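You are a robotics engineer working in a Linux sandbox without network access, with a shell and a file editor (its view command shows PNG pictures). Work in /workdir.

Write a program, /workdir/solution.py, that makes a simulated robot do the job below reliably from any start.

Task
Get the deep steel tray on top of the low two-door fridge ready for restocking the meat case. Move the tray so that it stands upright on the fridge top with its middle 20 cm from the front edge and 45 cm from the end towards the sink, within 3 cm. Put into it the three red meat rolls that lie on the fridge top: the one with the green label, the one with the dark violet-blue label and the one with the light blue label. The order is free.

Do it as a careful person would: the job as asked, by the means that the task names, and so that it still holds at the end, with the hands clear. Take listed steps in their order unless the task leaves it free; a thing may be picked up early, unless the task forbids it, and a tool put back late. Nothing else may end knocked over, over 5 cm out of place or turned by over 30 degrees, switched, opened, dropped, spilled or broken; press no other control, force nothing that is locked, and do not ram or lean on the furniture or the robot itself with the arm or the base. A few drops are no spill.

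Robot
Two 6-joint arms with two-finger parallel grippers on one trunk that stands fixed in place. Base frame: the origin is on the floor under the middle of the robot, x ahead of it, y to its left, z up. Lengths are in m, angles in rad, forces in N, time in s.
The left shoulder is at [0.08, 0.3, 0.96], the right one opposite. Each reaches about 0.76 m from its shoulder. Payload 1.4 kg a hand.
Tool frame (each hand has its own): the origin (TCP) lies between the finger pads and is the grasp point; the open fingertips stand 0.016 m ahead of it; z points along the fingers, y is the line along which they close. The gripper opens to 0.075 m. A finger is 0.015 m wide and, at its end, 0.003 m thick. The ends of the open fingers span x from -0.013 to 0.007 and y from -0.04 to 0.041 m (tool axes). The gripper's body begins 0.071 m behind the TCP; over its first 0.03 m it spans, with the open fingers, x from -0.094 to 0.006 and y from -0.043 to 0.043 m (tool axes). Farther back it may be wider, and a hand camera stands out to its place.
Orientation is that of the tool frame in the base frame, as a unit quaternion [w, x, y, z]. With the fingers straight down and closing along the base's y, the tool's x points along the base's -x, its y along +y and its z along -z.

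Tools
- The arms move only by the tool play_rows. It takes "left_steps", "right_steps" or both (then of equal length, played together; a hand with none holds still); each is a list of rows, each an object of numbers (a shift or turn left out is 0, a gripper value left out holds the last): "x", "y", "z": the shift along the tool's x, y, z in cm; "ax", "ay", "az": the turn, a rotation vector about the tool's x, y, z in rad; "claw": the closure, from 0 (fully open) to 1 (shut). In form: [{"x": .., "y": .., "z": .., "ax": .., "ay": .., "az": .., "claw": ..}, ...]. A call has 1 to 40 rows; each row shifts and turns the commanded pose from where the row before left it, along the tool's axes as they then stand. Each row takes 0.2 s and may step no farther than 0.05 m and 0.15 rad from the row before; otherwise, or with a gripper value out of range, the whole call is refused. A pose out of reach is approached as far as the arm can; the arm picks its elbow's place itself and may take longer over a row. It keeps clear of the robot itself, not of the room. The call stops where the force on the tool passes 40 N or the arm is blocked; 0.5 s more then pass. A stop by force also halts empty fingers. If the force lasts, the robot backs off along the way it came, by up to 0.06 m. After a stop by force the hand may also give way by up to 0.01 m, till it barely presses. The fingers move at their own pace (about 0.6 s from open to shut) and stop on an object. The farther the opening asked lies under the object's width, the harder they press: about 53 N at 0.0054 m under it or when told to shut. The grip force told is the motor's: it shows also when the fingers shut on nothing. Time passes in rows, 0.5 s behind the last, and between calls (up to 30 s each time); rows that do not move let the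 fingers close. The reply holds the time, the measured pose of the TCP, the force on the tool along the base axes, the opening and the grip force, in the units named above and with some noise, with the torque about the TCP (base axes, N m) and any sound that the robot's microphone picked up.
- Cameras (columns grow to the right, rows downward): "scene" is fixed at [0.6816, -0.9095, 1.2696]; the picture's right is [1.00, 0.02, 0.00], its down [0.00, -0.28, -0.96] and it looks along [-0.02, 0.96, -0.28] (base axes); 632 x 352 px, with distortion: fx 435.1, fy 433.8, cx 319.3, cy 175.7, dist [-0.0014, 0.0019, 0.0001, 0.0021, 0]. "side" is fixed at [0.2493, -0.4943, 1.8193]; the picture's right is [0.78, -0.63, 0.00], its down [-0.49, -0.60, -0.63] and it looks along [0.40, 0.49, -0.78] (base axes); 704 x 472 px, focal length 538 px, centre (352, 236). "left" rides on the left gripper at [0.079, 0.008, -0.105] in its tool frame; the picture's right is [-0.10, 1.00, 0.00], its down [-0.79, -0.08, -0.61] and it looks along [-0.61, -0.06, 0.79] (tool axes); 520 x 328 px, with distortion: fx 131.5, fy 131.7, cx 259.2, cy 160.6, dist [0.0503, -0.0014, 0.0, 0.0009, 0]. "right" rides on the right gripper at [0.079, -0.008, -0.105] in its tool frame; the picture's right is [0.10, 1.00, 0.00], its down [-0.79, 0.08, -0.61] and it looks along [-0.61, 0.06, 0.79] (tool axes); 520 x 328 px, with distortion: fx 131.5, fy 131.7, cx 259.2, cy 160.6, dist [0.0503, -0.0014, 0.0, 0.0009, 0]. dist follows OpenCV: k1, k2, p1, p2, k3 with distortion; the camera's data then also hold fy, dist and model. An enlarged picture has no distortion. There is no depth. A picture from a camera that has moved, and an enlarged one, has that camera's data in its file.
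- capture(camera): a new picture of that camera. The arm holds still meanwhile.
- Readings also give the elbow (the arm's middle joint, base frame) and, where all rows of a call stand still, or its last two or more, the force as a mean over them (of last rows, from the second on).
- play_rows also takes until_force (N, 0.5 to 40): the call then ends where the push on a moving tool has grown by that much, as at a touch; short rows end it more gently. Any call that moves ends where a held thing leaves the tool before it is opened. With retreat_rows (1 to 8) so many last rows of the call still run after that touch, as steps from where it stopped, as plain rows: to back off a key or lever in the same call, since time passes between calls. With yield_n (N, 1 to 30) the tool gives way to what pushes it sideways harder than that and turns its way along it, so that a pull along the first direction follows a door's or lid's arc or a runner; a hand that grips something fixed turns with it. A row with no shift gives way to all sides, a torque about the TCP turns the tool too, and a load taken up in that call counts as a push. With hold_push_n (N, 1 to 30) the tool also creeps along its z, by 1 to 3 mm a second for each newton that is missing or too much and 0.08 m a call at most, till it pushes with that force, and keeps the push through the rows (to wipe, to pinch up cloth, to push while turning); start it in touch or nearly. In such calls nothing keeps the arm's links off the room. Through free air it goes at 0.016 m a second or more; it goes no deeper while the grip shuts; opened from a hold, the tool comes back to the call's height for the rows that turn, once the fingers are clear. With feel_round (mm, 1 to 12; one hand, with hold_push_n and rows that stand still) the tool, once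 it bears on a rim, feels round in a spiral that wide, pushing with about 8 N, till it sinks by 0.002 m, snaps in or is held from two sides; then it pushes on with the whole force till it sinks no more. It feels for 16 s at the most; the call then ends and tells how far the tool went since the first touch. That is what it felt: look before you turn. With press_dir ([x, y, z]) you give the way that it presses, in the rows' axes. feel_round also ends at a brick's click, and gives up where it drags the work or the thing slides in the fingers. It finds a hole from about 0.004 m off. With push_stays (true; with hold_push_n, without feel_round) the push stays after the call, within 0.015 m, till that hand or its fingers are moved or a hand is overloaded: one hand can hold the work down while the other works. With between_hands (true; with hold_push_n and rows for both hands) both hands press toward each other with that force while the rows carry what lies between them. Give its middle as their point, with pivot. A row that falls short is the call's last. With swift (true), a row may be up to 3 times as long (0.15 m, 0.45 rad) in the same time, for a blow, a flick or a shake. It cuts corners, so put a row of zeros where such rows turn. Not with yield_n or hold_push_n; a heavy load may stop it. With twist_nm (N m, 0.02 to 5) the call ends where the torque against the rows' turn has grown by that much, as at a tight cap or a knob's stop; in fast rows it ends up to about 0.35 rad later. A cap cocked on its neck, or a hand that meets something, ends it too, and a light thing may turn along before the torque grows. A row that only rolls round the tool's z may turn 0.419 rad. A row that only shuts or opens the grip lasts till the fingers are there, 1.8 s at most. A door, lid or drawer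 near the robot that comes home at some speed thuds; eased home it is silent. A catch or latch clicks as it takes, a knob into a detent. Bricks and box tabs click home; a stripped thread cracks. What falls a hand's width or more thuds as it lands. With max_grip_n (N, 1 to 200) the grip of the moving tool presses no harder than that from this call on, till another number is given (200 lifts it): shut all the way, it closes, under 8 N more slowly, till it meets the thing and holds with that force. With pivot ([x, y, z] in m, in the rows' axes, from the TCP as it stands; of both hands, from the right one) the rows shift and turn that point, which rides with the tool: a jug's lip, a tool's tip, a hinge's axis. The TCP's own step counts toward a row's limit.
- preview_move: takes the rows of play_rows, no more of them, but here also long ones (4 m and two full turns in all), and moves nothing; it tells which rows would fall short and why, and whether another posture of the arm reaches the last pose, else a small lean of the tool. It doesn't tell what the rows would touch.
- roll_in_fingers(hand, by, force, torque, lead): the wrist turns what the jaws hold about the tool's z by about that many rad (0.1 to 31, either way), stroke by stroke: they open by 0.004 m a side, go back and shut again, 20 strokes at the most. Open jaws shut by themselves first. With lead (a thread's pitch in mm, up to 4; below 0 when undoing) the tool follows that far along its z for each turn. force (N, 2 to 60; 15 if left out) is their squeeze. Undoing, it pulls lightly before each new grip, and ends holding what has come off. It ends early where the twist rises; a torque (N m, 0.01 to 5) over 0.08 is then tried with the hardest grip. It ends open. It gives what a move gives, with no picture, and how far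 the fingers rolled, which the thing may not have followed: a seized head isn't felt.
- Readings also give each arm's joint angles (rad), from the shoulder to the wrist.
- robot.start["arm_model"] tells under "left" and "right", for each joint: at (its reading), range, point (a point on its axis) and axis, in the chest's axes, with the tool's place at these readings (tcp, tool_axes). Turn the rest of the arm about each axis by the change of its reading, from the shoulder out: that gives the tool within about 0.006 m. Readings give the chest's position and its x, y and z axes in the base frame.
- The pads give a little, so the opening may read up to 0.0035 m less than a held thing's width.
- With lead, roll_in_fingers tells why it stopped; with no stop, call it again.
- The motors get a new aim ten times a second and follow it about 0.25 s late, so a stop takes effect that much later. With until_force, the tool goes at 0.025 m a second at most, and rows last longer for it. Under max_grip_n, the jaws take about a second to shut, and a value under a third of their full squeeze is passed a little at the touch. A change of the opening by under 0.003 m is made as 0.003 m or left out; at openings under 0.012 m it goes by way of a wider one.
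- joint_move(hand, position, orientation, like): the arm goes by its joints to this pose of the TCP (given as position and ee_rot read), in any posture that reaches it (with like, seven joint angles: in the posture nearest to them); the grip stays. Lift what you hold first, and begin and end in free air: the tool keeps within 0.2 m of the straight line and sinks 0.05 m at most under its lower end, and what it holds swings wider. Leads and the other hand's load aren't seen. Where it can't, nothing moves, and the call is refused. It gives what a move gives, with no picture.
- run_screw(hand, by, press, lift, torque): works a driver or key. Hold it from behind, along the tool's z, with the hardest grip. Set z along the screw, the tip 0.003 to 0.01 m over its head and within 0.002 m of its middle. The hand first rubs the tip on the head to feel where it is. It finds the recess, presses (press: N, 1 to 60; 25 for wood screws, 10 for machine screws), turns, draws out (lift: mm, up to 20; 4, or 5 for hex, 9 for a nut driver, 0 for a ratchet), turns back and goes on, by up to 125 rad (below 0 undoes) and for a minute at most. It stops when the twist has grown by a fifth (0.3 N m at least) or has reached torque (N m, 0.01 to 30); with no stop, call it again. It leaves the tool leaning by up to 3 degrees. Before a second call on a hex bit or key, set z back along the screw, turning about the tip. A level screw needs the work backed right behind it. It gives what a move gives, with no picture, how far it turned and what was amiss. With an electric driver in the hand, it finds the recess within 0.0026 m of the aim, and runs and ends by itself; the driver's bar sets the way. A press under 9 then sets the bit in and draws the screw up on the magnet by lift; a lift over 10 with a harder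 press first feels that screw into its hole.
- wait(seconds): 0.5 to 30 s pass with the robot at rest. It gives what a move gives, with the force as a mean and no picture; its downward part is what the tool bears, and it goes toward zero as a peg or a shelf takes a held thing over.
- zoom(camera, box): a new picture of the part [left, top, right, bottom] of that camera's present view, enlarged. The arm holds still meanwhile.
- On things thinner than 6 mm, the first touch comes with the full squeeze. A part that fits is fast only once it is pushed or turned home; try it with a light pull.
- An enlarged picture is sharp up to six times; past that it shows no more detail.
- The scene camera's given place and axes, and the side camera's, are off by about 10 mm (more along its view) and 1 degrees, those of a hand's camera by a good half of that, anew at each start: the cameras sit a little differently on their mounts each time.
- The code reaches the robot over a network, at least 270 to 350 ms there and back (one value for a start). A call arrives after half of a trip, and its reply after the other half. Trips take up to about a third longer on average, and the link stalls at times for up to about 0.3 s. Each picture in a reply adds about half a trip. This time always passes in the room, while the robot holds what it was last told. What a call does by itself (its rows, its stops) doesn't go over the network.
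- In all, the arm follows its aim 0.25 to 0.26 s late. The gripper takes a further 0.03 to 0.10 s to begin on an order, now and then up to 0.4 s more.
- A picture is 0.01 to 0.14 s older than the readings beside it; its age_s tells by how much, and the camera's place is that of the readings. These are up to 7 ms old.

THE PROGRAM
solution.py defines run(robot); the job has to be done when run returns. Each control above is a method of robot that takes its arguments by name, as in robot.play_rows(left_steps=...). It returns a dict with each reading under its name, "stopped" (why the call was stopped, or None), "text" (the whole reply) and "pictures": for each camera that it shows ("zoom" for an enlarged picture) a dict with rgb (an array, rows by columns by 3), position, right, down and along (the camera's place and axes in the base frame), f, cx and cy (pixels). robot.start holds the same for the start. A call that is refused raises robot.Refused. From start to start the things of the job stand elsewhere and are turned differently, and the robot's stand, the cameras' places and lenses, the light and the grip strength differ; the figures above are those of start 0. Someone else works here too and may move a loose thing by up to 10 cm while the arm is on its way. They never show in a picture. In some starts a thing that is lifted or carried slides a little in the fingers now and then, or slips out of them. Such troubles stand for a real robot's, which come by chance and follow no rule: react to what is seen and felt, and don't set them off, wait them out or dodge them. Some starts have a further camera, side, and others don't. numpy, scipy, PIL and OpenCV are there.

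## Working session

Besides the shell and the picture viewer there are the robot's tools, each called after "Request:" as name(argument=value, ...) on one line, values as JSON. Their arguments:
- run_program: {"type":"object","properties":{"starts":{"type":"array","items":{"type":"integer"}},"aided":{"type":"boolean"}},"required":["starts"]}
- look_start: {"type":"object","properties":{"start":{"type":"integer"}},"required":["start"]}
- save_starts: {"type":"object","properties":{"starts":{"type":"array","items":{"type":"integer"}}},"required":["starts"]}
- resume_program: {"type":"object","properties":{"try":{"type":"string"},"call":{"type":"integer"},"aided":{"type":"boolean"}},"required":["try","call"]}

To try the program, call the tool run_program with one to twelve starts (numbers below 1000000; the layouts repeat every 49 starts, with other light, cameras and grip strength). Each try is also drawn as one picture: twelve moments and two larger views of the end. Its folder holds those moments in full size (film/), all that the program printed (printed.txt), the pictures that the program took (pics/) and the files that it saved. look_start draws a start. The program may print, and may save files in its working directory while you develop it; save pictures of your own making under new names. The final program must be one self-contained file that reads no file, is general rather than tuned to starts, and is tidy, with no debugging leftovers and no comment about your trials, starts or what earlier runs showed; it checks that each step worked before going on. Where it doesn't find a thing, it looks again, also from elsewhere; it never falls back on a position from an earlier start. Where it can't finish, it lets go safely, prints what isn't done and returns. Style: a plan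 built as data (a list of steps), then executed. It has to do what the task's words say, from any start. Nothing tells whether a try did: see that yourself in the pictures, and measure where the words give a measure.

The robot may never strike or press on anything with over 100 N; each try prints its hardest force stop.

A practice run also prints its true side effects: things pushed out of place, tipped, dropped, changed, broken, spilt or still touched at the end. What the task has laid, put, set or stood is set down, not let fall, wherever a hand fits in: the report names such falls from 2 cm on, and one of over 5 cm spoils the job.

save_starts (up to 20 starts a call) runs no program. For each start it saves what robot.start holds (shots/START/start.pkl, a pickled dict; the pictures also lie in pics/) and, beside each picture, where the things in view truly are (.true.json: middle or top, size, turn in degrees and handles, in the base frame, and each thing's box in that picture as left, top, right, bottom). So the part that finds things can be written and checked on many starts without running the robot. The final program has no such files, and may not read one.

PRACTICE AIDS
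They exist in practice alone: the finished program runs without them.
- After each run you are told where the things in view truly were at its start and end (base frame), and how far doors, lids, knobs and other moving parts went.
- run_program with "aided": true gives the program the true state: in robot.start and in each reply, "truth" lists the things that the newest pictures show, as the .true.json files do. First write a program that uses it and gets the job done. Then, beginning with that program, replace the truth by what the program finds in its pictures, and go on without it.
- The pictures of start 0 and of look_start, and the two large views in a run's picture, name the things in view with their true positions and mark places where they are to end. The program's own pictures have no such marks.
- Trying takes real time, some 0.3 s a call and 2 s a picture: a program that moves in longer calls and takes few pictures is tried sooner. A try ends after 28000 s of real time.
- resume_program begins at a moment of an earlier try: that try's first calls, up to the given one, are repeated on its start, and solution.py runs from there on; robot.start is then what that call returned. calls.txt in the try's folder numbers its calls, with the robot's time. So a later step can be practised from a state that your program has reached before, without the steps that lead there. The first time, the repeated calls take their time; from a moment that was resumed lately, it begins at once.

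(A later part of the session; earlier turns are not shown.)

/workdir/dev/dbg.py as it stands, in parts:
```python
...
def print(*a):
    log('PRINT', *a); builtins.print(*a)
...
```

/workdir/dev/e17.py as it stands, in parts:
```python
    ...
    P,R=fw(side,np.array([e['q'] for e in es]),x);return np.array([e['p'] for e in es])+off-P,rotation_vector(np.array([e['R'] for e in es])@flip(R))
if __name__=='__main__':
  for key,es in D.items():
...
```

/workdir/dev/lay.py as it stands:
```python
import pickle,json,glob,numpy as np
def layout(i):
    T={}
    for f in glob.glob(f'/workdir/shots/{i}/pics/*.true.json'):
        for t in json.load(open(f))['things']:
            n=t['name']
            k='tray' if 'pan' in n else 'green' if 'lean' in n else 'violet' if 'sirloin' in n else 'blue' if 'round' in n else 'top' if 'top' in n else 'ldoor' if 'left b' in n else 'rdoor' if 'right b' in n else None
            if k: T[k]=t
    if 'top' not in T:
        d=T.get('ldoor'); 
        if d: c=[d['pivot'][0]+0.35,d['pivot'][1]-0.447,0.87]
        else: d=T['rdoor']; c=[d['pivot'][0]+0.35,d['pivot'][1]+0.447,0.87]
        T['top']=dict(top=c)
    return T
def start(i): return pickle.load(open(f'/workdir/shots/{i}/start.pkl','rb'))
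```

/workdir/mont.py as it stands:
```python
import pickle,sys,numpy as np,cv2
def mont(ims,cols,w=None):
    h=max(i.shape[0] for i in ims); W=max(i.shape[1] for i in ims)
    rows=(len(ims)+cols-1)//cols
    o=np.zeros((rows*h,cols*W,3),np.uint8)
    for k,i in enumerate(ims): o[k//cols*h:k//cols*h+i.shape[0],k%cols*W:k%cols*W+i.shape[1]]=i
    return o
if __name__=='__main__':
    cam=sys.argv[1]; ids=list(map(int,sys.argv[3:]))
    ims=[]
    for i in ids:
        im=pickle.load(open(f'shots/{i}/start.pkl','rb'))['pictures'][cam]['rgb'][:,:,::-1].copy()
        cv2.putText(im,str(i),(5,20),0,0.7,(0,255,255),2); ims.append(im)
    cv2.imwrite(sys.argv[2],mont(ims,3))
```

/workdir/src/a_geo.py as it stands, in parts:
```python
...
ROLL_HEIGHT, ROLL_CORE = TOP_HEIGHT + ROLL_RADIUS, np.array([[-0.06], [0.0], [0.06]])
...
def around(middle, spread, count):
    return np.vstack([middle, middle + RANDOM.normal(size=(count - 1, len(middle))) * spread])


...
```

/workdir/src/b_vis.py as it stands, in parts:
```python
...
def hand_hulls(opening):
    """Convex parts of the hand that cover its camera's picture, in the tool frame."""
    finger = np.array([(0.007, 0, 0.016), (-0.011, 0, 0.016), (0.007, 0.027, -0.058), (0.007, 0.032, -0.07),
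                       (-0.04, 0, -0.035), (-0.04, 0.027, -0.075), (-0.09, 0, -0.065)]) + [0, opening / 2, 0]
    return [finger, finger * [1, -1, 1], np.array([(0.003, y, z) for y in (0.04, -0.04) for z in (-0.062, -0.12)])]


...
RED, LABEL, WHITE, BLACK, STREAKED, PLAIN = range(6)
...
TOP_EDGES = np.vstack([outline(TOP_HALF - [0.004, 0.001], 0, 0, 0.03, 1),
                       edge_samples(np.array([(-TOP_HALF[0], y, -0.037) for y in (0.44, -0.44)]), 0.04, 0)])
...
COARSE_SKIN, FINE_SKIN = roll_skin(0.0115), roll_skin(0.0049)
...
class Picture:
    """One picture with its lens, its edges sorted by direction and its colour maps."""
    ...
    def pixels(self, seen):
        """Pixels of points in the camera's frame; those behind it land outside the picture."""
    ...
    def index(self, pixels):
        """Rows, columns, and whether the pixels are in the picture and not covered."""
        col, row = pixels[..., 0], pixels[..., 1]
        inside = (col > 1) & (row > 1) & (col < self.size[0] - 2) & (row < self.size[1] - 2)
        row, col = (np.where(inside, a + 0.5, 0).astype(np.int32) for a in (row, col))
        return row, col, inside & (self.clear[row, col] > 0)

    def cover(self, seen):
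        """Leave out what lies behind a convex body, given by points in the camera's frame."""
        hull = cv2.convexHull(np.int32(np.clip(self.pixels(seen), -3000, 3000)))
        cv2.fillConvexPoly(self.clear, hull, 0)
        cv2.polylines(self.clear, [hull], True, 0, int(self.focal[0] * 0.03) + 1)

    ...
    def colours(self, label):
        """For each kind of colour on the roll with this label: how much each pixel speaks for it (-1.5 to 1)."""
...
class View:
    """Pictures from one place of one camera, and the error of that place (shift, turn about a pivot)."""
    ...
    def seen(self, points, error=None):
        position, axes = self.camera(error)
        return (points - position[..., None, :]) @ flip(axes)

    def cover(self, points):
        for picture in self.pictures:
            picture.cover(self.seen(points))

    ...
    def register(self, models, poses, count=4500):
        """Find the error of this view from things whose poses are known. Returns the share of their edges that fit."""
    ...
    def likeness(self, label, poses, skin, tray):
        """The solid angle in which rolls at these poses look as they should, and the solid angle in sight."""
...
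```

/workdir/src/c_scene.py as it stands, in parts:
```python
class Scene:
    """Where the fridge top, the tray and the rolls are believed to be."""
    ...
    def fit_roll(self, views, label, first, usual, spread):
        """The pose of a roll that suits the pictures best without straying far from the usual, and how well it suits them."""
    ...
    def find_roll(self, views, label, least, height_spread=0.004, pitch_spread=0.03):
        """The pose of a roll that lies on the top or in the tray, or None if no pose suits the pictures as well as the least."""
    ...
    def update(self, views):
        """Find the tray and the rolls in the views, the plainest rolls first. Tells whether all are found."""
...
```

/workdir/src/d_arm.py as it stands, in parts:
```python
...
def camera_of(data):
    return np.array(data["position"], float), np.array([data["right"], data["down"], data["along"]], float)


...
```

Request:
run_program(starts=[1203,2417,3561,4788,5902,7134,8259,9376])

```text
start 1203: the program ran to its end; ended at 538 s after 247 calls; force stops 0; side effects: none; picture: runs/025_start1203/film.png
truly, at the start (base frame, m): steel pan middle [0.635, 0.283, 0.92], turned -90.0 degrees; bench fridge top top [0.648, 0.13, 0.87], turned -90.0 degrees; one-pound lean beef roll middle [0.635, -0.245, 0.901], turned -174.0 degrees; one-pound ground sirloin roll middle [0.402, -0.108, 0.901], turned 7.0 degrees; one-pound ground round roll middle [0.802, -0.097, 0.901], turned 57.0 degrees; log card middle [0.5, 0.76, 0.88], turned -86.0 degrees; right bench fridge door middle [0.32, -0.093, 0.546], turned to 0.0 degrees (shut 0.0, open 105.0)
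truly, at the end (base frame, m): steel pan middle [0.495, 0.134, 0.92], turned -92.0 degrees; bench fridge top top [0.648, 0.13, 0.87], turned -90.0 degrees; one-pound lean beef roll middle [0.492, 0.036, 0.905], turned 178.0 degrees; one-pound ground sirloin roll middle [0.503, 0.217, 0.905], turned 1.0 degrees; one-pound ground round roll middle [0.496, 0.123, 0.905], turned -2.0 degrees
truly, parts that move: right bench fridge door turns from 0 (shut) to 105 (open) degrees: 0 at the start, 0 to 0 on the way, 0 at the end; left bench fridge door turns from 0 (shut) to 105 (open) degrees: 0 at the start, 0 to 0 on the way, 0 at the end
The tray is at its place with the three rolls in it.

start 2417: the program ran to its end; ended at 635 s after 274 calls; force stops 0; side effects: none; picture: runs/025_start2417/film.png
truly, at the start (base frame, m): steel pan middle [0.658, 0.23, 0.92], turned -90.0 degrees; bench fridge top top [0.648, 0.13, 0.87], turned -90.0 degrees; one-pound lean beef roll middle [0.6, -0.211, 0.901], turned 97.0 degrees; one-pound ground sirloin roll middle [0.397, -0.089, 0.901], turned -121.0 degrees; one-pound ground round roll middle [0.762, -0.064, 0.901], turned -70.0 degrees; log card middle [0.5, 0.76, 0.88], turned -86.0 degrees; right bench fridge door middle [0.32, -0.093, 0.546], turned to 0.0 degrees (shut 0.0, open 105.0)
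truly, at the end (base frame, m): steel pan middle [0.496, 0.136, 0.92], turned -89.0 degrees; bench fridge top top [0.648, 0.13, 0.87], turned -90.0 degrees; one-pound lean beef roll middle [0.493, 0.219, 0.905], turned 2.0 degrees; one-pound ground sirloin roll middle [0.497, 0.039, 0.905], turned 0.0 degrees; one-pound ground round roll middle [0.498, 0.127, 0.905], turned 2.0 degrees
truly, parts that move: right bench fridge door turns from 0 (shut) to 105 (open) degrees: 0 at the start, 0 to 0 on the way, 0 at the end; left bench fridge door turns from 0 (shut) to 105 (open) degrees: 0 at the start, 0 to 0 on the way, 0 at the end
The tray is at its place with the three rolls in it.

start 3561: the program ran to its end; ended at 438 s after 207 calls; force stops 0; side effects: none; picture: runs/025_start3561/film.png
truly, at the start (base frame, m): steel pan middle [0.618, 0.292, 0.92], turned -90.0 degrees; bench fridge top top [0.698, 0.13, 0.87], turned -90.0 degrees; one-pound lean beef roll middle [0.476, -0.253, 0.901], turned -168.0 degrees; one-pound ground sirloin roll middle [0.477, -0.057, 0.901], turned -89.0 degrees; one-pound ground round roll middle [0.644, -0.163, 0.901], turned 120.0 degrees; left bench fridge door middle [0.37, 0.353, 0.546], turned to 0.0 degrees (shut 0.0, open 105.0); right bench fridge door middle [0.37, -0.093, 0.546], turned to 0.0 degrees (shut 0.0, open 105.0)
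truly, at the end (base frame, m): steel pan middle [0.55, 0.138, 0.92], turned -87.0 degrees; bench fridge top top [0.698, 0.13, 0.87], turned -90.0 degrees; one-pound lean beef roll middle [0.549, 0.227, 0.905], turned -174.0 degrees; one-pound ground sirloin roll middle [0.572, 0.041, 0.905], turned 5.0 degrees; one-pound ground round roll middle [0.554, 0.116, 0.905], turned -178.0 degrees
truly, parts that move: left bench fridge door turns from 0 (shut) to 105 (open) degrees: 0 at the start, 0 to 0 on the way, 0 at the end; right bench fridge door turns from 0 (shut) to 105 (open) degrees: 0 at the start, 0 to 0 on the way, 0 at the end
The tray is at its place with the three rolls in it.

start 4788: the program ran to its end; ended at 1614 s after 503 calls; force stops 0; side effects: none; picture: runs/025_start4788/film.png
truly, at the start (base frame, m): steel pan middle [0.683, 0.256, 0.92], turned -90.0 degrees; bench fridge top top [0.748, 0.08, 0.87], turned -90.0 degrees; one-pound lean beef roll middle [0.615, -0.306, 0.901], turned 40.0 degrees; one-pound ground sirloin roll middle [0.485, -0.107, 0.901], turned -133.0 degrees; one-pound ground round roll middle [0.822, -0.301, 0.901], turned -83.0 degrees; left bench fridge door middle [0.42, 0.303, 0.546], turned to 0.0 degrees (shut 0.0, open 105.0); right bench fridge door middle [0.42, -0.143, 0.546], turned to 0.0 degrees (shut 0.0, open 105.0)
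truly, at the end (base frame, m): steel pan middle [0.6, 0.086, 0.92], turned -88.0 degrees; bench fridge top top [0.748, 0.08, 0.87], turned -90.0 degrees; one-pound lean beef roll middle [0.598, -0.016, 0.905], turned 12.0 degrees; one-pound ground sirloin roll middle [0.595, 0.172, 0.905], turned -4.0 degrees; one-pound ground round roll middle [0.725, -0.313, 0.901], turned -83.0 degrees
truly, parts that move: left bench fridge door turns from 0 (shut) to 105 (open) degrees: 0 at the start, 0 to 0 on the way, 0 at the end; right bench fridge door turns from 0 (shut) to 105 (open) degrees: 0 at the start, 0 to 0 on the way, 0 at the end; lid release turns from 0 (shut) to 14 (open) degrees: -0 at the start, -0 to -0 on the way, -0 at the end
While putting the light blue roll into the tray: the light blue roll isn't to be seen
While putting the light blue roll into the tray: the light blue roll isn't to be seen
While putting the light blue roll into the tray: the light blue roll isn't to be seen
While putting the light blue roll into the tray: the light blue roll isn't to be seen
While putting the light blue roll into the tray: the light blue roll isn't to be seen
While putting the light blue roll into the tray: the light blue roll isn't to be seen
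While putting the light blue roll into the tray: the light blue roll isn't to be seen
While putting the light blue roll into the tray: the light blue roll isn't to be seen
While putting the light blue roll into the tray: the light blue roll isn't to be seen
While putting the light blue roll into the tray: the light blue roll isn't to be seen
While putting the light blue roll into the tray: the light blue roll isn't to be seen
Not done: putting the light blue roll into the tray

start 5902: the program ran to its end; ended at 511 s after 222 calls; force stops 0; side effects: none; picture: runs/025_start5902/film.png
truly, at the start (base frame, m): steel pan middle [0.636, 0.138, 0.92], turned -90.0 degrees; bench fridge top top [0.648, -0.02, 0.87], turned -90.0 degrees; one-pound lean beef roll middle [0.523, -0.308, 0.901], turned -85.0 degrees; one-pound ground sirloin roll middle [0.371, -0.172, 0.901], turned 119.0 degrees; one-pound ground round roll middle [0.788, -0.284, 0.901], turned -23.0 degrees; log card middle [0.5, 0.61, 0.88], turned -86.0 degrees
truly, at the end (base frame, m): steel pan middle [0.502, -0.014, 0.92], turned -88.0 degrees; bench fridge top top [0.648, -0.02, 0.87], turned -90.0 degrees; one-pound lean beef roll middle [0.501, -0.108, 0.905], turned -179.0 degrees; one-pound ground sirloin roll middle [0.527, 0.074, 0.905], turned -156.0 degrees; one-pound ground round roll middle [0.5, -0.037, 0.905], turned -175.0 degrees
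truly, parts that move: lid release turns from 0 (shut) to 14 (open) degrees: -0 at the start, -0 to -0 on the way, -0 at the end; printer lid turns from 0 (shut) to 105 (open) degrees: 0.1 at the start, 0.1 to 0.1 on the way, 0.1 at the end; left bench fridge door turns from 0 (shut) to 105 (open) degrees: 0 at the start, 0 to 0 on the way, 0 at the end; right bench fridge door turns from 0 (shut) to 105 (open) degrees: 0 at the start, 0 to 0 on the way, 0 at the end
The tray is at its place with the three rolls in it.

start 7134: the program ran to its end; ended at 495 s after 230 calls; force stops 0; side effects: none; picture: runs/025_start7134/film.png
truly, at the start (base frame, m): steel pan middle [0.548, 0.324, 0.92], turned -90.0 degrees; bench fridge top top [0.698, 0.13, 0.87], turned -90.0 degrees; one-pound lean beef roll middle [0.515, -0.21, 0.901], turned 88.0 degrees; one-pound ground sirloin roll middle [0.418, -0.16, 0.901], turned 81.0 degrees; one-pound ground round roll middle [0.666, -0.191, 0.901], turned 113.0 degrees; left bench fridge door middle [0.37, 0.353, 0.546], turned to 0.0 degrees (shut 0.0, open 105.0); right bench fridge door middle [0.37, -0.093, 0.546], turned to 0.0 degrees (shut 0.0, open 105.0)
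truly, at the end (base frame, m): steel pan middle [0.55, 0.136, 0.92], turned -87.0 degrees; bench fridge top top [0.698, 0.13, 0.87], turned -90.0 degrees; one-pound lean beef roll middle [0.571, 0.032, 0.905], turned 9.0 degrees; one-pound ground sirloin roll middle [0.539, 0.231, 0.905], turned 179.0 degrees; one-pound ground round roll middle [0.545, 0.1, 0.905], turned -168.0 degrees
truly, parts that move: left bench fridge door turns from 0 (shut) to 105 (open) degrees: 0 at the start, 0 to 0 on the way, 0 at the end; right bench fridge door turns from 0 (shut) to 105 (open) degrees: 0 at the start, 0 to 0 on the way, 0 at the end
The tray is at its place with the three rolls in it.

start 8259: the program ran to its end; ended at 516 s after 242 calls; force stops 0; side effects: none; picture: runs/025_start8259/film.png
truly, at the start (base frame, m): steel pan middle [0.635, 0.283, 0.92], turned -90.0 degrees; bench fridge top top [0.648, 0.13, 0.87], turned -90.0 degrees; one-pound lean beef roll middle [0.635, -0.245, 0.901], turned -174.0 degrees; one-pound ground sirloin roll middle [0.402, -0.108, 0.901], turned 7.0 degrees; one-pound ground round roll middle [0.802, -0.097, 0.901], turned 57.0 degrees; log card middle [0.5, 0.76, 0.88], turned -86.0 degrees; right bench fridge door middle [0.32, -0.093, 0.546], turned to 0.0 degrees (shut 0.0, open 105.0)
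truly, at the end (base frame, m): steel pan middle [0.493, 0.131, 0.92], turned -92.0 degrees; bench fridge top top [0.648, 0.13, 0.87], turned -90.0 degrees; one-pound lean beef roll middle [0.488, 0.029, 0.905], turned 178.0 degrees; one-pound ground sirloin roll middle [0.498, 0.219, 0.905], turned -1.0 degrees; one-pound ground round roll middle [0.491, 0.106, 0.905], turned -3.0 degrees
truly, parts that move: right bench fridge door turns from 0 (shut) to 105 (open) degrees: 0 at the start, 0 to 0 on the way, 0 at the end; left bench fridge door turns from 0 (shut) to 105 (open) degrees: 0 at the start, 0 to 0 on the way, 0 at the end
The tray is at its place with the three rolls in it.

start 9376: the program ran to its end; ended at 440 s after 208 calls; force stops 0; side effects: none; picture: runs/025_start9376/film.png
truly, at the start (base frame, m): steel pan middle [0.647, 0.197, 0.92], turned -90.0 degrees; bench fridge top top [0.698, 0.13, 0.87], turned -90.0 degrees; one-pound lean beef roll middle [0.476, -0.132, 0.901], turned 103.0 degrees; one-pound ground sirloin roll middle [0.373, -0.117, 0.901], turned -89.0 degrees; one-pound ground round roll middle [0.723, -0.218, 0.901], turned 137.0 degrees; left bench fridge door middle [0.37, 0.353, 0.546], turned to 0.0 degrees (shut 0.0, open 105.0); right bench fridge door middle [0.37, -0.093, 0.546], turned to 0.0 degrees (shut 0.0, open 105.0)
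truly, at the end (base frame, m): steel pan middle [0.548, 0.134, 0.92], turned -91.0 degrees; bench fridge top top [0.698, 0.13, 0.87], turned -90.0 degrees; one-pound lean beef roll middle [0.547, 0.033, 0.905], turned 178.0 degrees; one-pound ground sirloin roll middle [0.536, 0.209, 0.905], turned -13.0 degrees; one-pound ground round roll middle [0.538, 0.107, 0.905], turned -175.0 degrees
truly, parts that move: left bench fridge door turns from 0 (shut) to 105 (open) degrees: 0 at the start, 0 to 0 on the way, 0 at the end; right bench fridge door turns from 0 (shut) to 105 (open) degrees: 0 at the start, 0 to 0 on the way, 0 at the end
The tray is at its place with the three rolls in it.
```

View /workdir/runs/025_start4788/film.png

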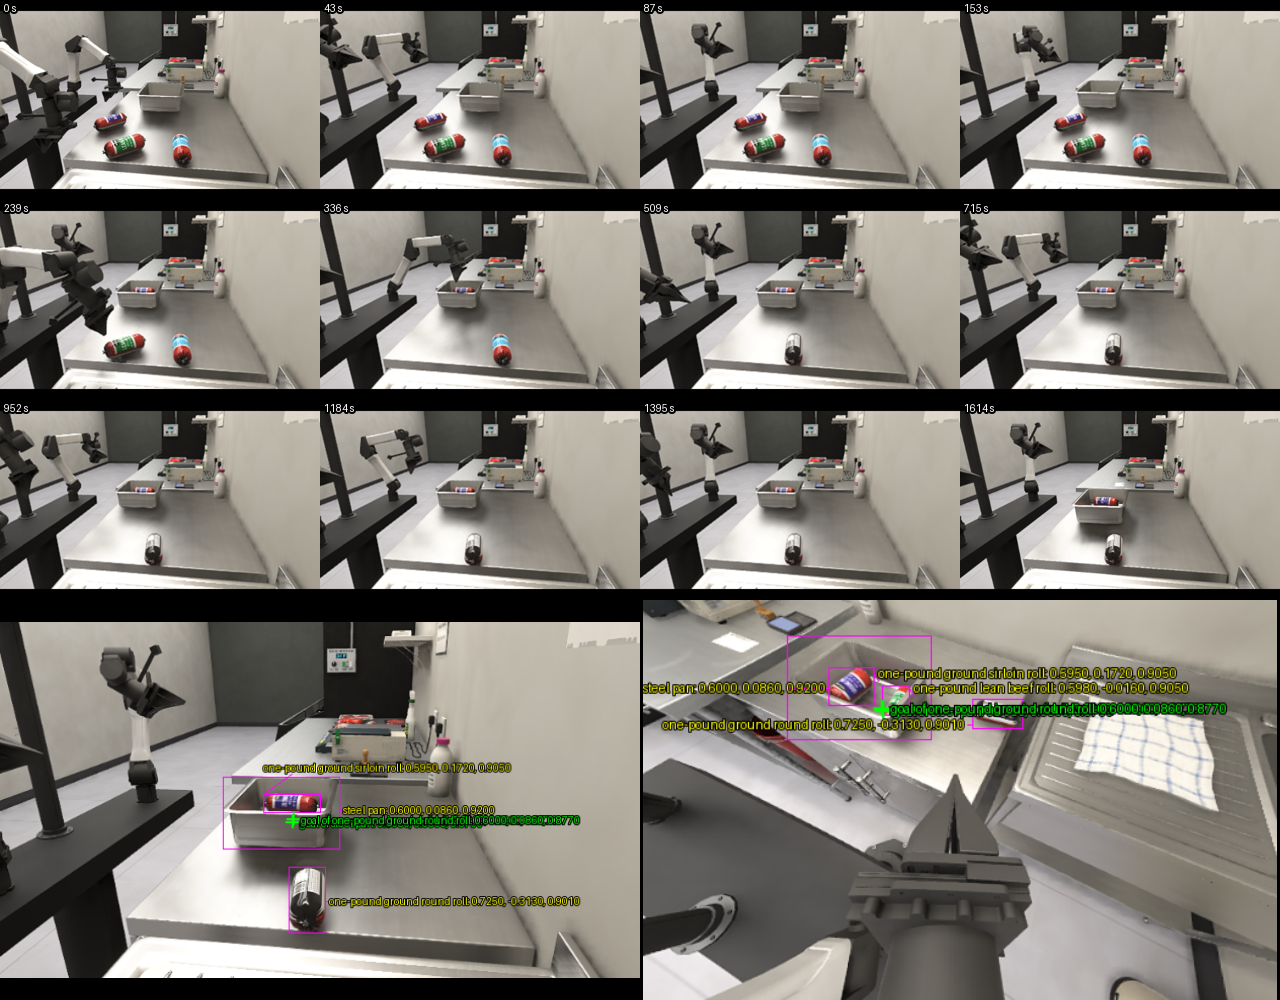

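```bash
cd /workdir && ls runs/025_start4788 && ls runs/025_start4788/pics | wc -l && ls runs/025_start4788/pics | grep png | tr '\n' ' ' | cut -c1-3000; echo; cut -c1-110 runs/025_start4788/calls.txt | sed -n 1,260p | grep -v play_rows | cut -c1-90 | head -150; cat dev/dbg.py; ls dev
```

```text
calls.txt
film
film.png
pics
printed.txt
solution.py
458
000_left.png 000_right.png 000_scene.png 000_side.png 004_left.png 011_right.png 014_left.png 016_zoom.png 017_right.png 018_zoom.png 024_left.png 025_zoom.png 026_right.png 027_zoom.png 034_left.png 035_zoom.png 036_right.png 037_zoom.png 043_left.png 044_zoom.png 045_right.png 046_zoom.png 048_scene.png 052_left.png 053_zoom.png 054_right.png 055_zoom.png 060_right.png 062_zoom.png 069_right.png 070_zoom.png 074_right.png 075_zoom.png 084_left.png 085_zoom.png 086_right.png 087_zoom.png 091_left.png 103_right.png 104_zoom.png 117_left.png 118_zoom.png 119_right.png 120_zoom.png 125_right.png 148_left.png 149_zoom.png 150_right.png 151_zoom.png 155_left.png 166_right.png 167_zoom.png 179_left.png 180_zoom.png 181_right.png 182_zoom.png 186_right.png 199_left.png 200_zoom.png 201_right.png 202_zoom.png 206_right.png 218_left.png 219_zoom.png 220_right.png 221_zoom.png 226_right.png 238_left.png 239_zoom.png 240_right.png 241_zoom.png 247_left.png 248_zoom.png 249_right.png 250_zoom.png 256_left.png 257_zoom.png 258_right.png 259_zoom.png 262_left.png 263_zoom.png 264_right.png 265_zoom.png 271_left.png 272_zoom.png 273_right.png 274_zoom.png 280_left.png 281_zoom.png 282_right.png 283_zoom.png 286_left.png 287_zoom.png 288_right.png 290_zoom.png 295_left.png 296_zoom.png 297_right.png 299_zoom.png 304_left.png 305_zoom.png 306_right.png 307_zoom.png 311_left.png 312_zoom.png 313_right.png 314_zoom.png 319_left.png 320_zoom.png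 321_right.png 322_zoom.png 328_left.png 329_zoom.png 330_right.png 331_zoom.png 334_left.png 335_zoom.png 336_right.png 337_zoom.png 343_left.png 344_zoom.png 345_right.png 346_zoom.png 352_left.png 353_zoom.png 354_right.png 355_zoom.png 358_left.png 359_zoom.png 360_right.png 361_zoom.png 367_left.png 368_zoom.png 369_right.png 370_zoom.png 375_left.png 376_zoom.png 377_right.png 378_zoom.png 382_left.png 383_zoom.png 384_right.png 385_zoom.png 390_left.png 391_zoom.png 392_right.png 393_zoom.png 399_left.png 400_zoom.png 401_right.png 402_zoom.png 405_left.png 406_zoom.png 407_right.png 408_zoom.png 414_left.png 415_zoom.png 416_right.png 417_zoom.png 422_left.png 423_zoom.png 424_right.png 425_zoom.png 428_left.png 429_zoom.png 430_right.png 431_zoom.png 437_left.png 438_zoom.png 439_right.png 440_zoom.png 445_left.png 446_zoom.png 447_right.png 448_zoom.png 452_left.png 453_zoom.png 454_right.png 455_zoom.png 460_left.png 461_zoom.png 462_right.png 463_zoom.png 469_left.png 470_zoom.png 471_right.png 472_zoom.png 475_left.png 476_zoom.png 477_right.png 478_zoom.png 483_left.png 484_zoom.png 485_right.png 486_zoom.png 492_left.png 493_zoom.png 494_right.png 495_zoom.png 498_left.png 499_zoom.png 500_right.png 501_zoom.png 506_left.png 507_zoom.png 508_right.png 509_zoom.png 515_left.png 516_zoom.png 517_right.png 518_zoom.png 521_right.png 522_zoom.png 529_right.png 530_zoom.png 533_right.png 534_zoom.png 540_left.png 541_zoom.png 542_right.png 543_zoom.png 549_left.png 550_zoom.png 551_right.png 552_zoom.png 557_left.p

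3 7.1 s capture
8 19.2 s capture
11 24.0 s capture
12 24.6 s zoom
13 25.1 s capture
14 25.7 s zoom
18 43.8 s capture
19 44.4 s zoom
20 44.9 s capture
21 45.5 s zoom
25 64.1 s capture
26 64.7 s zoom
27 65.3 s capture
28 65.9 s zoom
32 85.0 s capture
33 85.6 s zoom
34 86.2 s capture
35 86.7 s zoom
36 87.4 s capture
39 98.0 s capture
40 98.5 s zoom
41 99.1 s capture
42 99.6 s zoom
46 120.8 s capture
47 121.4 s zoom
53 130.2 s capture
54 130.8 s zoom
57 137.3 s capture
58 137.9 s zoom
65 158.2 s capture
66 158.7 s zoom
67 159.3 s capture
68 159.9 s zoom
71 172.6 s capture
81 194.3 s capture
82 195.0 s zoom
93 220.4 s capture
94 221.0 s zoom
95 221.6 s capture
96 222.1 s zoom
100 241.9 s capture
120 283.3 s capture
121 283.9 s zoom
122 284.5 s capture
123 285.1 s zoom
126 300.6 s capture
136 319.4 s capture
137 320.0 s zoom
148 346.6 s capture
149 347.2 s zoom
150 347.8 s capture
151 348.3 s zoom
154 372.9 s capture
166 404.0 s capture
167 404.6 s zoom
168 405.1 s capture
169 405.7 s zoom
172 429.1 s capture
183 458.1 s capture
184 458.7 s zoom
185 459.3 s capture
186 459.9 s zoom
190 485.6 s capture
201 515.4 s capture
202 516.0 s zoom
203 516.6 s capture
204 517.1 s zoom
209 551.6 s capture
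210 552.2 s zoom
211 552.9 s capture
212 553.5 s zoom
217 584.0 s capture
218 584.5 s zoom
219 585.1 s capture
220 585.6 s zoom
223 596.7 s capture
224 597.4 s zoom
225 598.0 s capture
226 598.5 s zoom
231 633.1 s capture
232 633.7 s zoom
233 634.3 s capture
234 634.9 s zoom
239 665.2 s capture
240 665.8 s zoom
241 666.4 s capture
242 666.9 s zoom
245 677.4 s capture
246 678.0 s zoom
247 678.5 s capture
248 679.1 s zoom
253 713.4 s capture
254 714.0 s zoom
255 714.7 s capture
256 715.2 s zoom

# ---------------------------------------------------------------- debugging wrappers
import builtins, time, traceback, pickle
np.set_printoptions(precision=1, suppress=True, linewidth=200)
QUAL = {}; OFF = np.zeros(3); TRUE = {}; CLOCK = [0]; NPIC = [0]; RAW = []
def log(*a):
    with open('log.txt', 'a') as f: builtins.print(f'{CLOCK[0]:5.0f}', *a, file=f)
def print(*a):
    log('PRINT', *a); builtins.print(*a)
class Spy:
    def __init__(s, robot): s.r = robot; s.start = robot.start; s.Refused = robot.Refused; s.note(robot.start)
    def note(s, r):
        CLOCK[0] = r.get('clock', CLOCK[0])
        for t in r.get('truth') or []:
            n = t['name']
            k = 'tray' if 'pan' in n else 'green' if 'lean' in n else 'violet-blue' if 'sirloin' in n else 'light blue' if 'round' in n else 'top' if 'top' in n else None
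            if k: TRUE[k] = t
        if r is not s.start:
            for l in r['text'].split('\n'):
                if l and not l.startswith(('left_', 'right_', 'chest', 'clock', 'picture', 'truth')) and 'joints allow' not in l and 'pictures' not in l and r.get('right_position'): log('   !', l[:200])
        return r
    def __getattr__(s, n): return lambda **k: s.note(getattr(s.r, n)(**k))
def mm(v): return np.round(np.asarray(v) * 1000).astype(int)
def dg(v): return np.round(np.degrees(v)).astype(int)
def versus(S, names):
    out = ''
    for n in names:
        if n == 'tray' and S.tray is not None:
            out += f" tray{mm(S.tray[:2])}{dg(S.tray[2])}" + (f"e{mm(S.tray[:2] - OFF[:2] - TRUE[n]['centre'][:2])}{dg(wrap(S.tray[2] - np.radians(TRUE[n]['yaw'] + 90), np.pi))}" if n in TRUE else '')
        elif n not in S.rolls: out += f' {n[0]} MISSING q{QUAL.get(n, 0):.2f}'
        else:
            p = S.rolls[n]
            out += f" {n[0]}{mm(p[:2])}{dg(wrap(p[3]))},s{dg(wrap(p[5]))},q{QUAL.get(n, 0):.2f}" + (f"e{mm(p[:3] - OFF - TRUE[n]['centre'])}{dg(wrap(p[3] - np.radians(TRUE[n]['yaw']), np.pi))}" if n in TRUE else '')
    return out
def draw(view, pic, S, k=2, extra=()):
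    im = pic.rgb[:, :, ::-1].copy(); im[pic.clear == 0] = im[pic.clear == 0] * 0.7 + [40, 0, 0]
    im = cv2.resize(im, None, fx=k, fy=k, interpolation=cv2.INTER_CUBIC)
    dot_ = lambda u, c: cv2.circle(im, tuple(((u + 0.5) * k * 16 - 8).astype(int).tolist()), 18, c, -1, cv2.LINE_AA, 4)
    for m, p in ((TOP_EDGES, S.top), (TRAY_EDGES, S.tray)):
        if p is None: continue
        a, b = map(pic.pixels, view.ends(m, np.array(p))); d, _, vis = pic.match(a, b, m[:, 6], 1.5)
        for u, dd, v in zip(a, d, vis):
            if v: dot_(u, (0, 255, 0) if dd > .5 else (0, 200, 255) if dd > .25 else (0, 0, 255))
    for p in [*S.rolls.values(), *extra]:
        X = FINE_SKIN.points @ roll_axes(p).T + p[:3]; u = pic.pixels(view.seen(X)).clip(-3000, 3000)
        cv2.polylines(im, [cv2.convexHull(((u + .5) * k * 16 - 8).astype(np.int32))], True, (0, 255, 255), 1, cv2.LINE_AA, 4)
    return im
def save(tag, ims):
    NPIC[0] += 1; cv2.imwrite(f'd{NPIC[0]:02d}_{tag}.jpg', np.vstack([cv2.resize(i, (1040, 656)) for i in ims])); return f'd{NPIC[0]:02d}'
def hook(cls, name):
    def deco(f):
        old = getattr(cls, name); setattr(cls, name, lambda *a, **k: f(old, *a, **k))
    return deco
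VIEWS = []
@hook(Scene, 'fit_roll')
def _(old, s, views, label, *a):
    r = old(s, views, label, *a); QUAL[label] = r[1]; return r
@hook(Arm, 'look')
def _(old, s, *a):
    v = old(s, *a); VIEWS.append(v)
    RAW.append(dict(side=s.side, pose=s.read_pose(), opening=s.opening(), position=v.position, axes=v.axes, true=dict(TRUE), load=s.load and (s.load.label, s.load.grip), clock=CLOCK[0],
                    scene=pickle.loads(pickle.dumps((s.scene.top, s.scene.tray, s.scene.rolls))), pics=[dict(rgb=p.rgb, f=p.focal[0], fy=p.focal[1], cx=p.centre[0], cy=p.centre[1], dist=p.dist) for p in v.pictures]))
    return v
@hook(Job, 'survey')
def _(old, s):
    VIEWS.clear(); old(s); S = s.scene
    log('SURVEY', save('survey', [draw(v, v.pictures[-1], S) for v in VIEWS]), f'#{len(RAW)-1}', versus(S, ['tray', *LABELS]))
@hook(Job, 'get_bearings')
def _(old, s):
    VIEWS.clear(); r = old(s); S = s.scene
    log('BEARINGS', r, *[f'{a.side} {np.degrees(a.kinematics.bias[:6])}{mm(a.kinematics.bias[6:])}' for a in s.arms], f"top e{mm(S.top[:2] - TRUE['top']['top'][:2])}{np.degrees(S.top[2]):.1f}" if 'top' in TRUE and S.top is not None else S.top)
    if S.top is not None: log('   shares', ['%.2f' % np.divide(*v.support(TOP_EDGES, S.top)) for v in VIEWS])
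    if 'top' in TRUE and S.top is not None: OFF[:2] = S.top[:2] - TRUE['top']['top'][:2]
    return r
@hook(Job, 'check_roll')
def _(old, s, arm, label):
    try: old(s, arm, label)
    finally: log('  roll', save('roll', [draw(VIEWS[-1], VIEWS[-1].pictures[0], s.scene)]), f'#{len(RAW)-1}', versus(s.scene, [label]), 'arm', mm(arm.error[:3]), dg(arm.error[3:]))
@hook(Job, 'check_tray')
def _(old, s):
    try: return old(s)
    finally:
        v = VIEWS[-1]
        log('  tray', save('tray', [draw(v, v.pictures[-1], s.scene)]), f'#{len(RAW)-1}', versus(s.scene, ['tray']), '%.2f' % np.divide(*v.support(TRAY_EDGES, s.scene.tray)))
def load_error(s):
    if s.load.label not in TRUE: return ''
    c = s.load.points(*s.pose()); t = TRUE[s.load.label]
    return f"e{mm(c[1] - OFF - t['centre'])}{dg(wrap(bearing(c[2] - c[0]) - np.radians(t['yaw']), np.pi))}"
@hook(Job, 'check_load')
def _(old, s):
    g = s.left.load.grip[0]; old(s); log('  load', 'arm', mm(s.left.error[:3]), 'pitch', dg(s.left.load.grip[0] - g), 'q%.2f' % QUAL[s.left.load.label], load_error(s.left), s.left.opening())
@hook(Arm, 'touch_down')
def _(old, s):
    z = s.pose()[0][2]; c = s.command[0][2]; old(s); log('  touch', mm(z), mm(s.pose()[0][2]), 'cmd', mm(s.command[0][2] - c), s.reading[s.side + '_contact_force'])
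@hook(Arm, 'descend')
def _(old, s, way, tol):
    try: old(s, way, tol)
    finally: log('  down', s.side, np.round(way.values, 3).tolist(), 'miss', mm(s.pose()[0] - way.points[-1]), dg(angle_between(s.pose()[1], way.axes)), 'cmd', mm(s.command[0] - s.read_pose()[0]))
@hook(Arm, 'grip')
def _(old, s, f):
    old(s, f); log('  grip', s.side, s.opening(), s.reading[s.side + '_grip_force'])
@hook(Arm, 'release')
def _(old, s, *a):
    p = s.read_pose()[0]; old(s, *a); log('  open', s.side, mm(p), mm(s.read_pose()[0] - p), s.opening())
@hook(Arm, 'slide')
def _(old, s, step):
    p = s.read_pose(); old(s, step); log('  slide', mm(step), mm(s.read_pose()[0] - p[0]), dg(Rotation.from_matrix(s.read_pose()[1] @ p[1].T).as_rotvec()))
@hook(Job, 'take')
def _(old, s, arm, label, target, way):
    log('TAKE', arm.side, label, type(target).__name__); return old(s, arm, label, target, way)
@hook(Job, 'stroke')
def _(old, s, arm, label):
    log('STROKE?', label); return old(s, arm, label)
@hook(Job, 'move_tray')
def _(old, s, goal):
    log('MOVE TRAY', mm(goal[:2])); return old(s, goal)
plain_run = run
def run(robot):
    t = time.process_time()
    try: plain_run(Spy(robot))
    except Exception: log(traceback.format_exc()); builtins.print('CRASH')
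    log('cpu', round(time.process_time() - t))
    pickle.dump(RAW, open('raw.pkl', 'wb'))
collect.py
dbg.py
e1.py
e10.py
e11.py
e12.py
e13.py
e14.py
e15.py
e16.py
e17.py
e18.py
e19.py
e2.py
e20.py
e21.py
e22.py
e23.py
e24.py
e25.py
e26.py
e27.py
e3.py
e4.py
e5.py
e6.py
e7.py
e8.py
e9.py
kin.py
lay.py
look.py
m.py
mot0.py
off.py
res.py
sub.py
t1.py
t2.py
t3.py
t4.py
unwrap.py
vis.py
vtest0.py
```

```bash
cd /workdir && python3 -c "
import cv2,numpy as np
d='runs/025_start4788/pics/'
n=['226_right','239_zoom','240_right','241_zoom','248_zoom','250_zoom']
ims=[cv2.resize(cv2.imread(d+x+'.png'),(780,492),interpolation=cv2.INTER_CUBIC) for x in n]
cv2.imwrite('/tmp/m.png',np.vstack([np.hstack(ims[i:i+2]) for i in (0,2,4)]))
"; cat runs/025_start4788/pics/241_zoom.json | head -50; cat dev/off.py | head -60
```

```text
{"position": [0.2509, -0.3838, 1.2916], "right": [0.4485, -0.8931, 0.0355], "down": [-0.8126, -0.424, -0.4], "along": [0.3723, 0.1505, -0.9158], "f": 252.5, "cx": 374.5, "cy": 286.9, "age_s": 0.082}import sys,time,glob,pickle; sys.path.insert(0,'/workdir/dev');sys.path.insert(0,'/workdir')
from lay import *
from mont import mont
for f in('a_geo','b_vis','c_scene','d_arm','e_job'): exec(compile(open(f'/workdir/src/{f}.py').read(),f,'exec'))
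_d=open('/workdir/dev/dbg.py').read();exec(_d[_d.index('def mm('):_d.index('def save(')])
np.set_printoptions(precision=3,suppress=True,linewidth=190);cv2.setNumThreads(1)
def raw(d): return pickle.load(open(f'/workdir/runs/{d}/raw.pkl','rb'))
def view_of(r,k=None):
    p,R=r['pose'];v=View([Picture(d) for d in r['pics'][:k]],r['position'],r['axes'],p,(0.007,0.045))
    for H in hand_hulls(r['opening']): v.cover(p+H@R.T)
    return v
def true_scene(r):
    S=Scene();T=r['true'];S.top=np.r_[T['top']['top'][:2],0];S.tray=np.r_[T['tray']['centre'][:2],wrap(np.radians(T['tray']['yaw']+90),np.pi)]
    S.rolls={l:np.r_[T[l]['centre'],np.radians(T[l]['yaw']),0,0] for l in LABELS if l in T};return S
```

View /tmp/m.png

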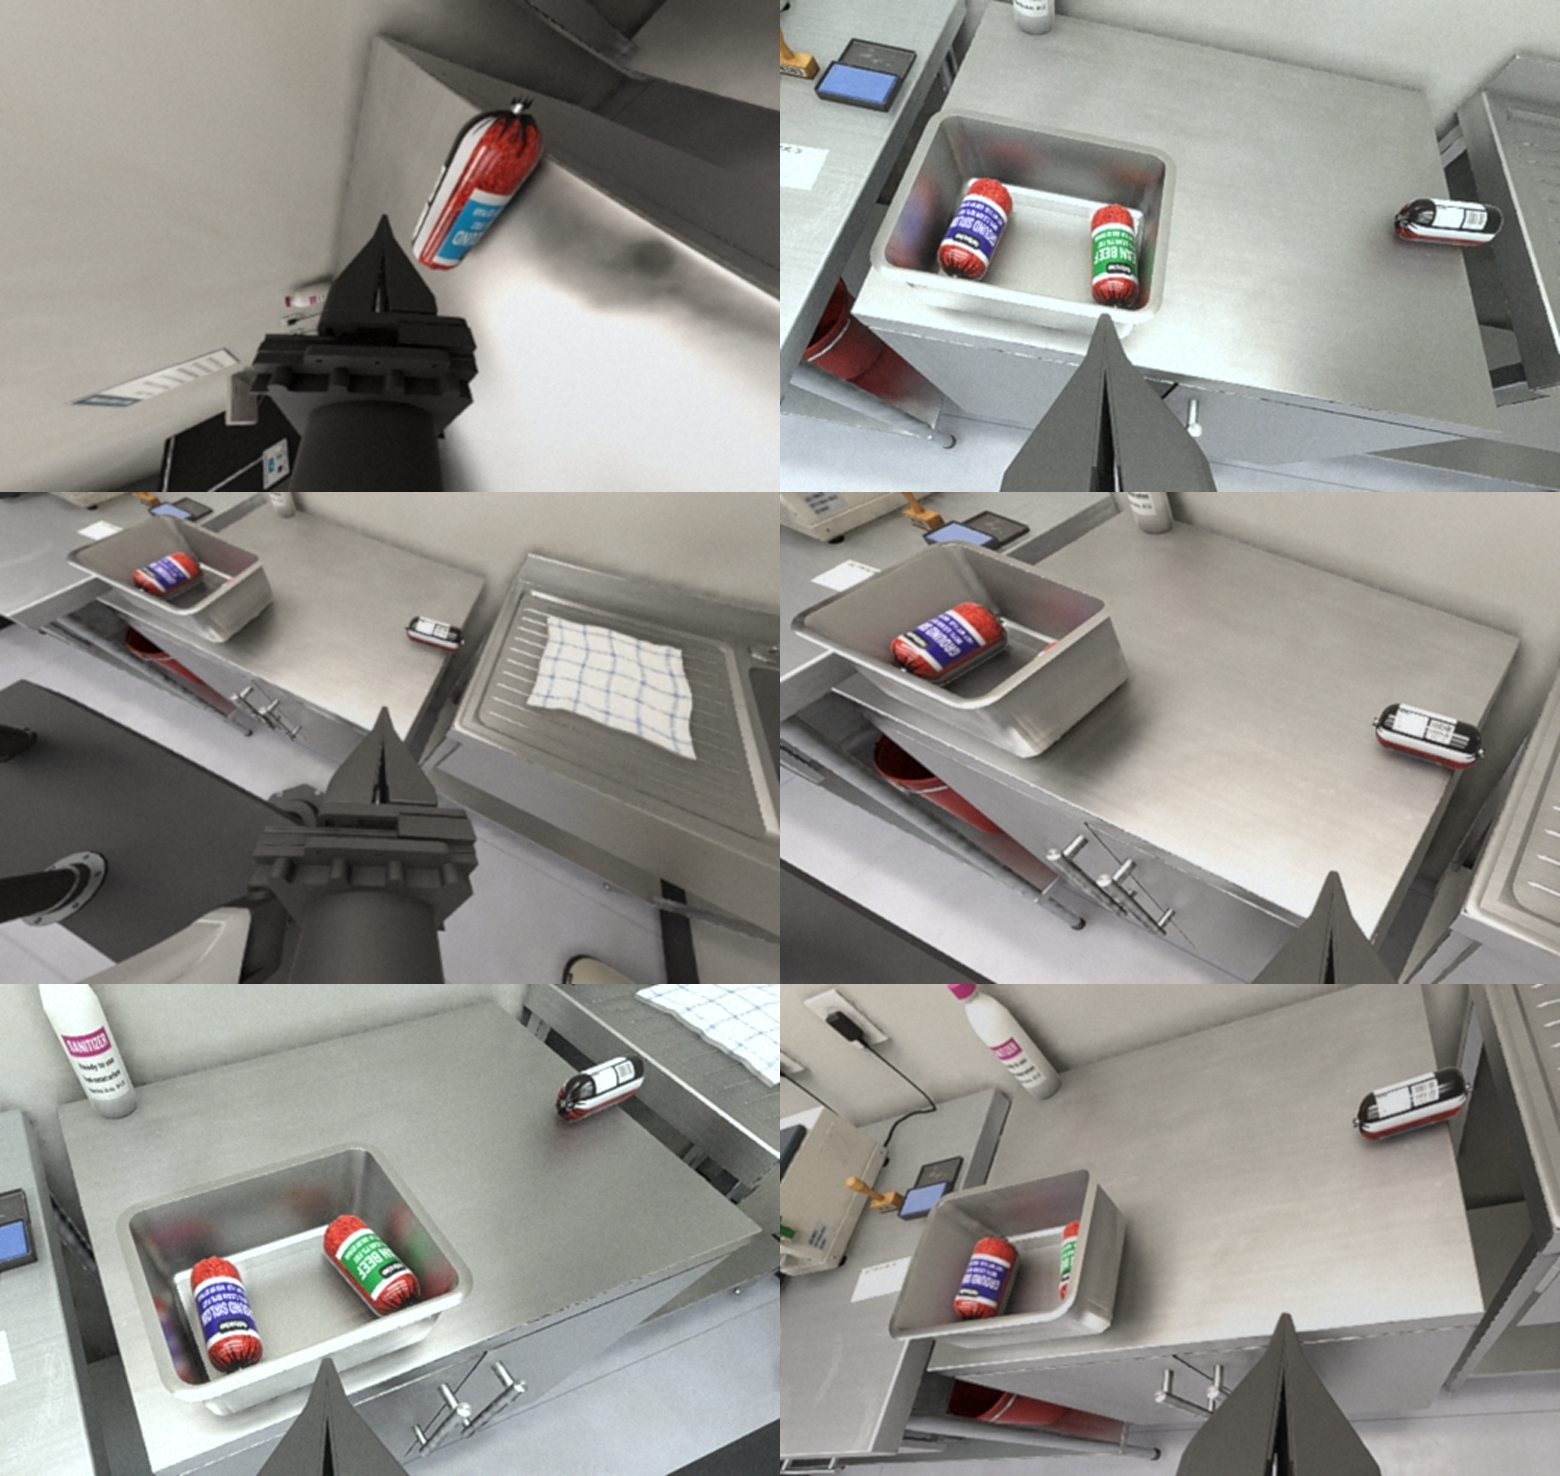

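```bash
cd /workdir/dev && cat > t5.py <<'EOF'
from off import *
import json
d='/workdir/runs/025_start4788/pics/'
def load(n):
    j=json.load(open(d+n+'.json')); j['rgb']=cv2.imread(d+n+'.png')[:,:,::-1]; return j
names=sorted(f[:-4] for f in __import__('os').listdir(d) if f.endswith('.png'))
top=np.array([0.748,0.08,0.])
def view(n):
    a=load(n); z=load(names[names.index(n)+1]); pos,ax=camera_of(a)
    v=View([Picture(a),Picture(z)],pos,ax,pos,(0.012,0.07))
    M=np.array([[-0.10,1,0],[-0.79,-0.08,-0.61],[-0.61,-0.06,0.79]]) if 'left' in n else np.array([[0.10,1,0],[-0.79,0.08,-0.61],[-0.61,0.06,0.79]])
    R=(np.linalg.inv(M)@ax).T; p=pos-R@np.array([0.079,0.008 if 'left' in n else -0.008,-0.105])
    for H in hand_hulls(0.0): v.cover(p+H@R.T)
    return v
if __name__=='__main__':
    S=Scene();S.top=top
    vs=[view(n) for n in ('238_left','240_right','247_left','249_right')]
    print([v.register([TOP_EDGES],[top]) for v in vs])
    for k in (2,4):
        S.rolls={}
        print(S.update(vs[:k]),S.tray,S.rolls)
        l='light blue'
        for rep in range(3):
            p=S.find_roll(vs[:k],l,-1); print('found',p,[np.divide(*v.likeness(l,p[None],FINE_SKIN,S.tray)[:,0]) for v in vs[:k]])
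        for yaw in (-83,97):
            u=np.r_[0.725,-0.313,ROLL_HEIGHT,np.radians(yaw),0,np.pi]
            sp=np.array([.01,.01,.004,.1,.03,1])
            p,q=S.fit_roll(vs[:k],l,around(u,sp,500),u,sp*[9,9,1,9,1,9]); print('true',p,q,[np.divide(*v.likeness(l,p[None],FINE_SKIN,S.tray)[:,0]) for v in vs[:k]])
    pickle.dump((S.tray,[(v.error) for v in vs]),open('/tmp/t5.pkl','wb'))
    ims=[]
    for v in vs:
        P=v.pictures[1];C=P.colours(l)
        u=P.pixels(v.seen(p[None,:3]))[0].astype(int);sl=np.s_[max(u[1]-45,0):u[1]+45,u[0]-60:u[0]+60]
        f=lambda a:cv2.resize(a,(300,225),interpolation=cv2.INTER_CUBIC)
        ims.append(np.hstack([f(P.rgb[sl][:,:,::-1].copy())]+[f(cv2.cvtColor(np.uint8(np.clip(C[k][sl]*110+128,0,255)),cv2.COLOR_GRAY2BGR)) for k in (RED,WHITE,BLACK,STREAKED)]))
    cv2.imwrite('/tmp/m.png',np.vstack(ims))
EOF
export OMP_NUM_THREADS=1 OPENBLAS_NUM_THREADS=1; time python3 t5.py
```

```text
[np.float64(0.5770799832935751), np.float64(0.665658160344225), np.float64(0.6249444922332053), np.float64(0.6201748140753341)]
False [0.542 0.306 0.003] {'green': array([ 0.541,  0.203,  0.899,  6.448, -0.017, -0.08 ]), 'violet-blue': array([ 0.539,  0.394,  0.905, -6.374, -0.015,  0.198])}
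found [ 0.628  0.51   0.901 -6.287 -0.004  2.489] [np.float32(0.08050742), np.float32(nan)]
found [ 0.634  0.509  0.899 15.724 -0.005 -2.437] [np.float32(0.093590304), np.float32(nan)]
found [ 0.631  0.512  0.899  9.428  0.001 -2.521] [np.float32(0.08689073), np.float32(nan)]
true [ 0.736 -0.314  0.901 -1.448  0.004  3.643] -0.04355438 [np.float32(-0.04355438), np.float32(-0.075743414)]
true [ 0.745 -0.309  0.902  1.597  0.002  2.311] -0.07914886 [np.float32(-0.09199967), np.float32(-0.07914886)]
False [0.542 0.306 0.004] {'green': array([  0.536,   0.201,   0.905, -12.398,   0.011,  -0.025]), 'violet-blue': array([ 0.539,  0.393,  0.904,  6.208, -0.013,  0.076])}
found [ 0.697  0.382  0.901 -4.701  0.    -2.854] [np.float32(nan), np.float32(nan), np.float32(nan), np.float32(nan)]
found [  0.629   0.538   0.899 -15.665  -0.014   2.894] [np.float32(-0.028442506), np.float32(nan), np.float32(0.027594704), np.float32(-0.11512538)]
found [ 0.63   0.538  0.899  3.163  0.003 -3.354] [np.float32(-0.030772543), np.float32(nan), np.float32(0.028554048), np.float32(-0.09041418)]
true [ 0.737 -0.317  0.899 -1.429  0.006  3.587] -0.040930893 [np.float32(-0.040930893), np.float32(-0.07735074), np.float32(-0.08445617), np.float32(-0.046481885)]
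true [ 0.747 -0.308  0.902  1.573  0.014  2.312] -0.06630345 [np.float32(-0.09673281), np.float32(-0.078705564), np.float32(-0.13210377), np.float32(-0.06630345)]/workdir/dev/t5.py:24: RuntimeWarning: invalid value encountered in divide
  p=S.find_roll(vs[:k],l,-1); print('found',p,[np.divide(*v.likeness(l,p[None],FINE_SKIN,S.tray)[:,0]) for v in vs[:k]])

real	0m28.132s
user	0m26.760s
sys	0m1.053s
```

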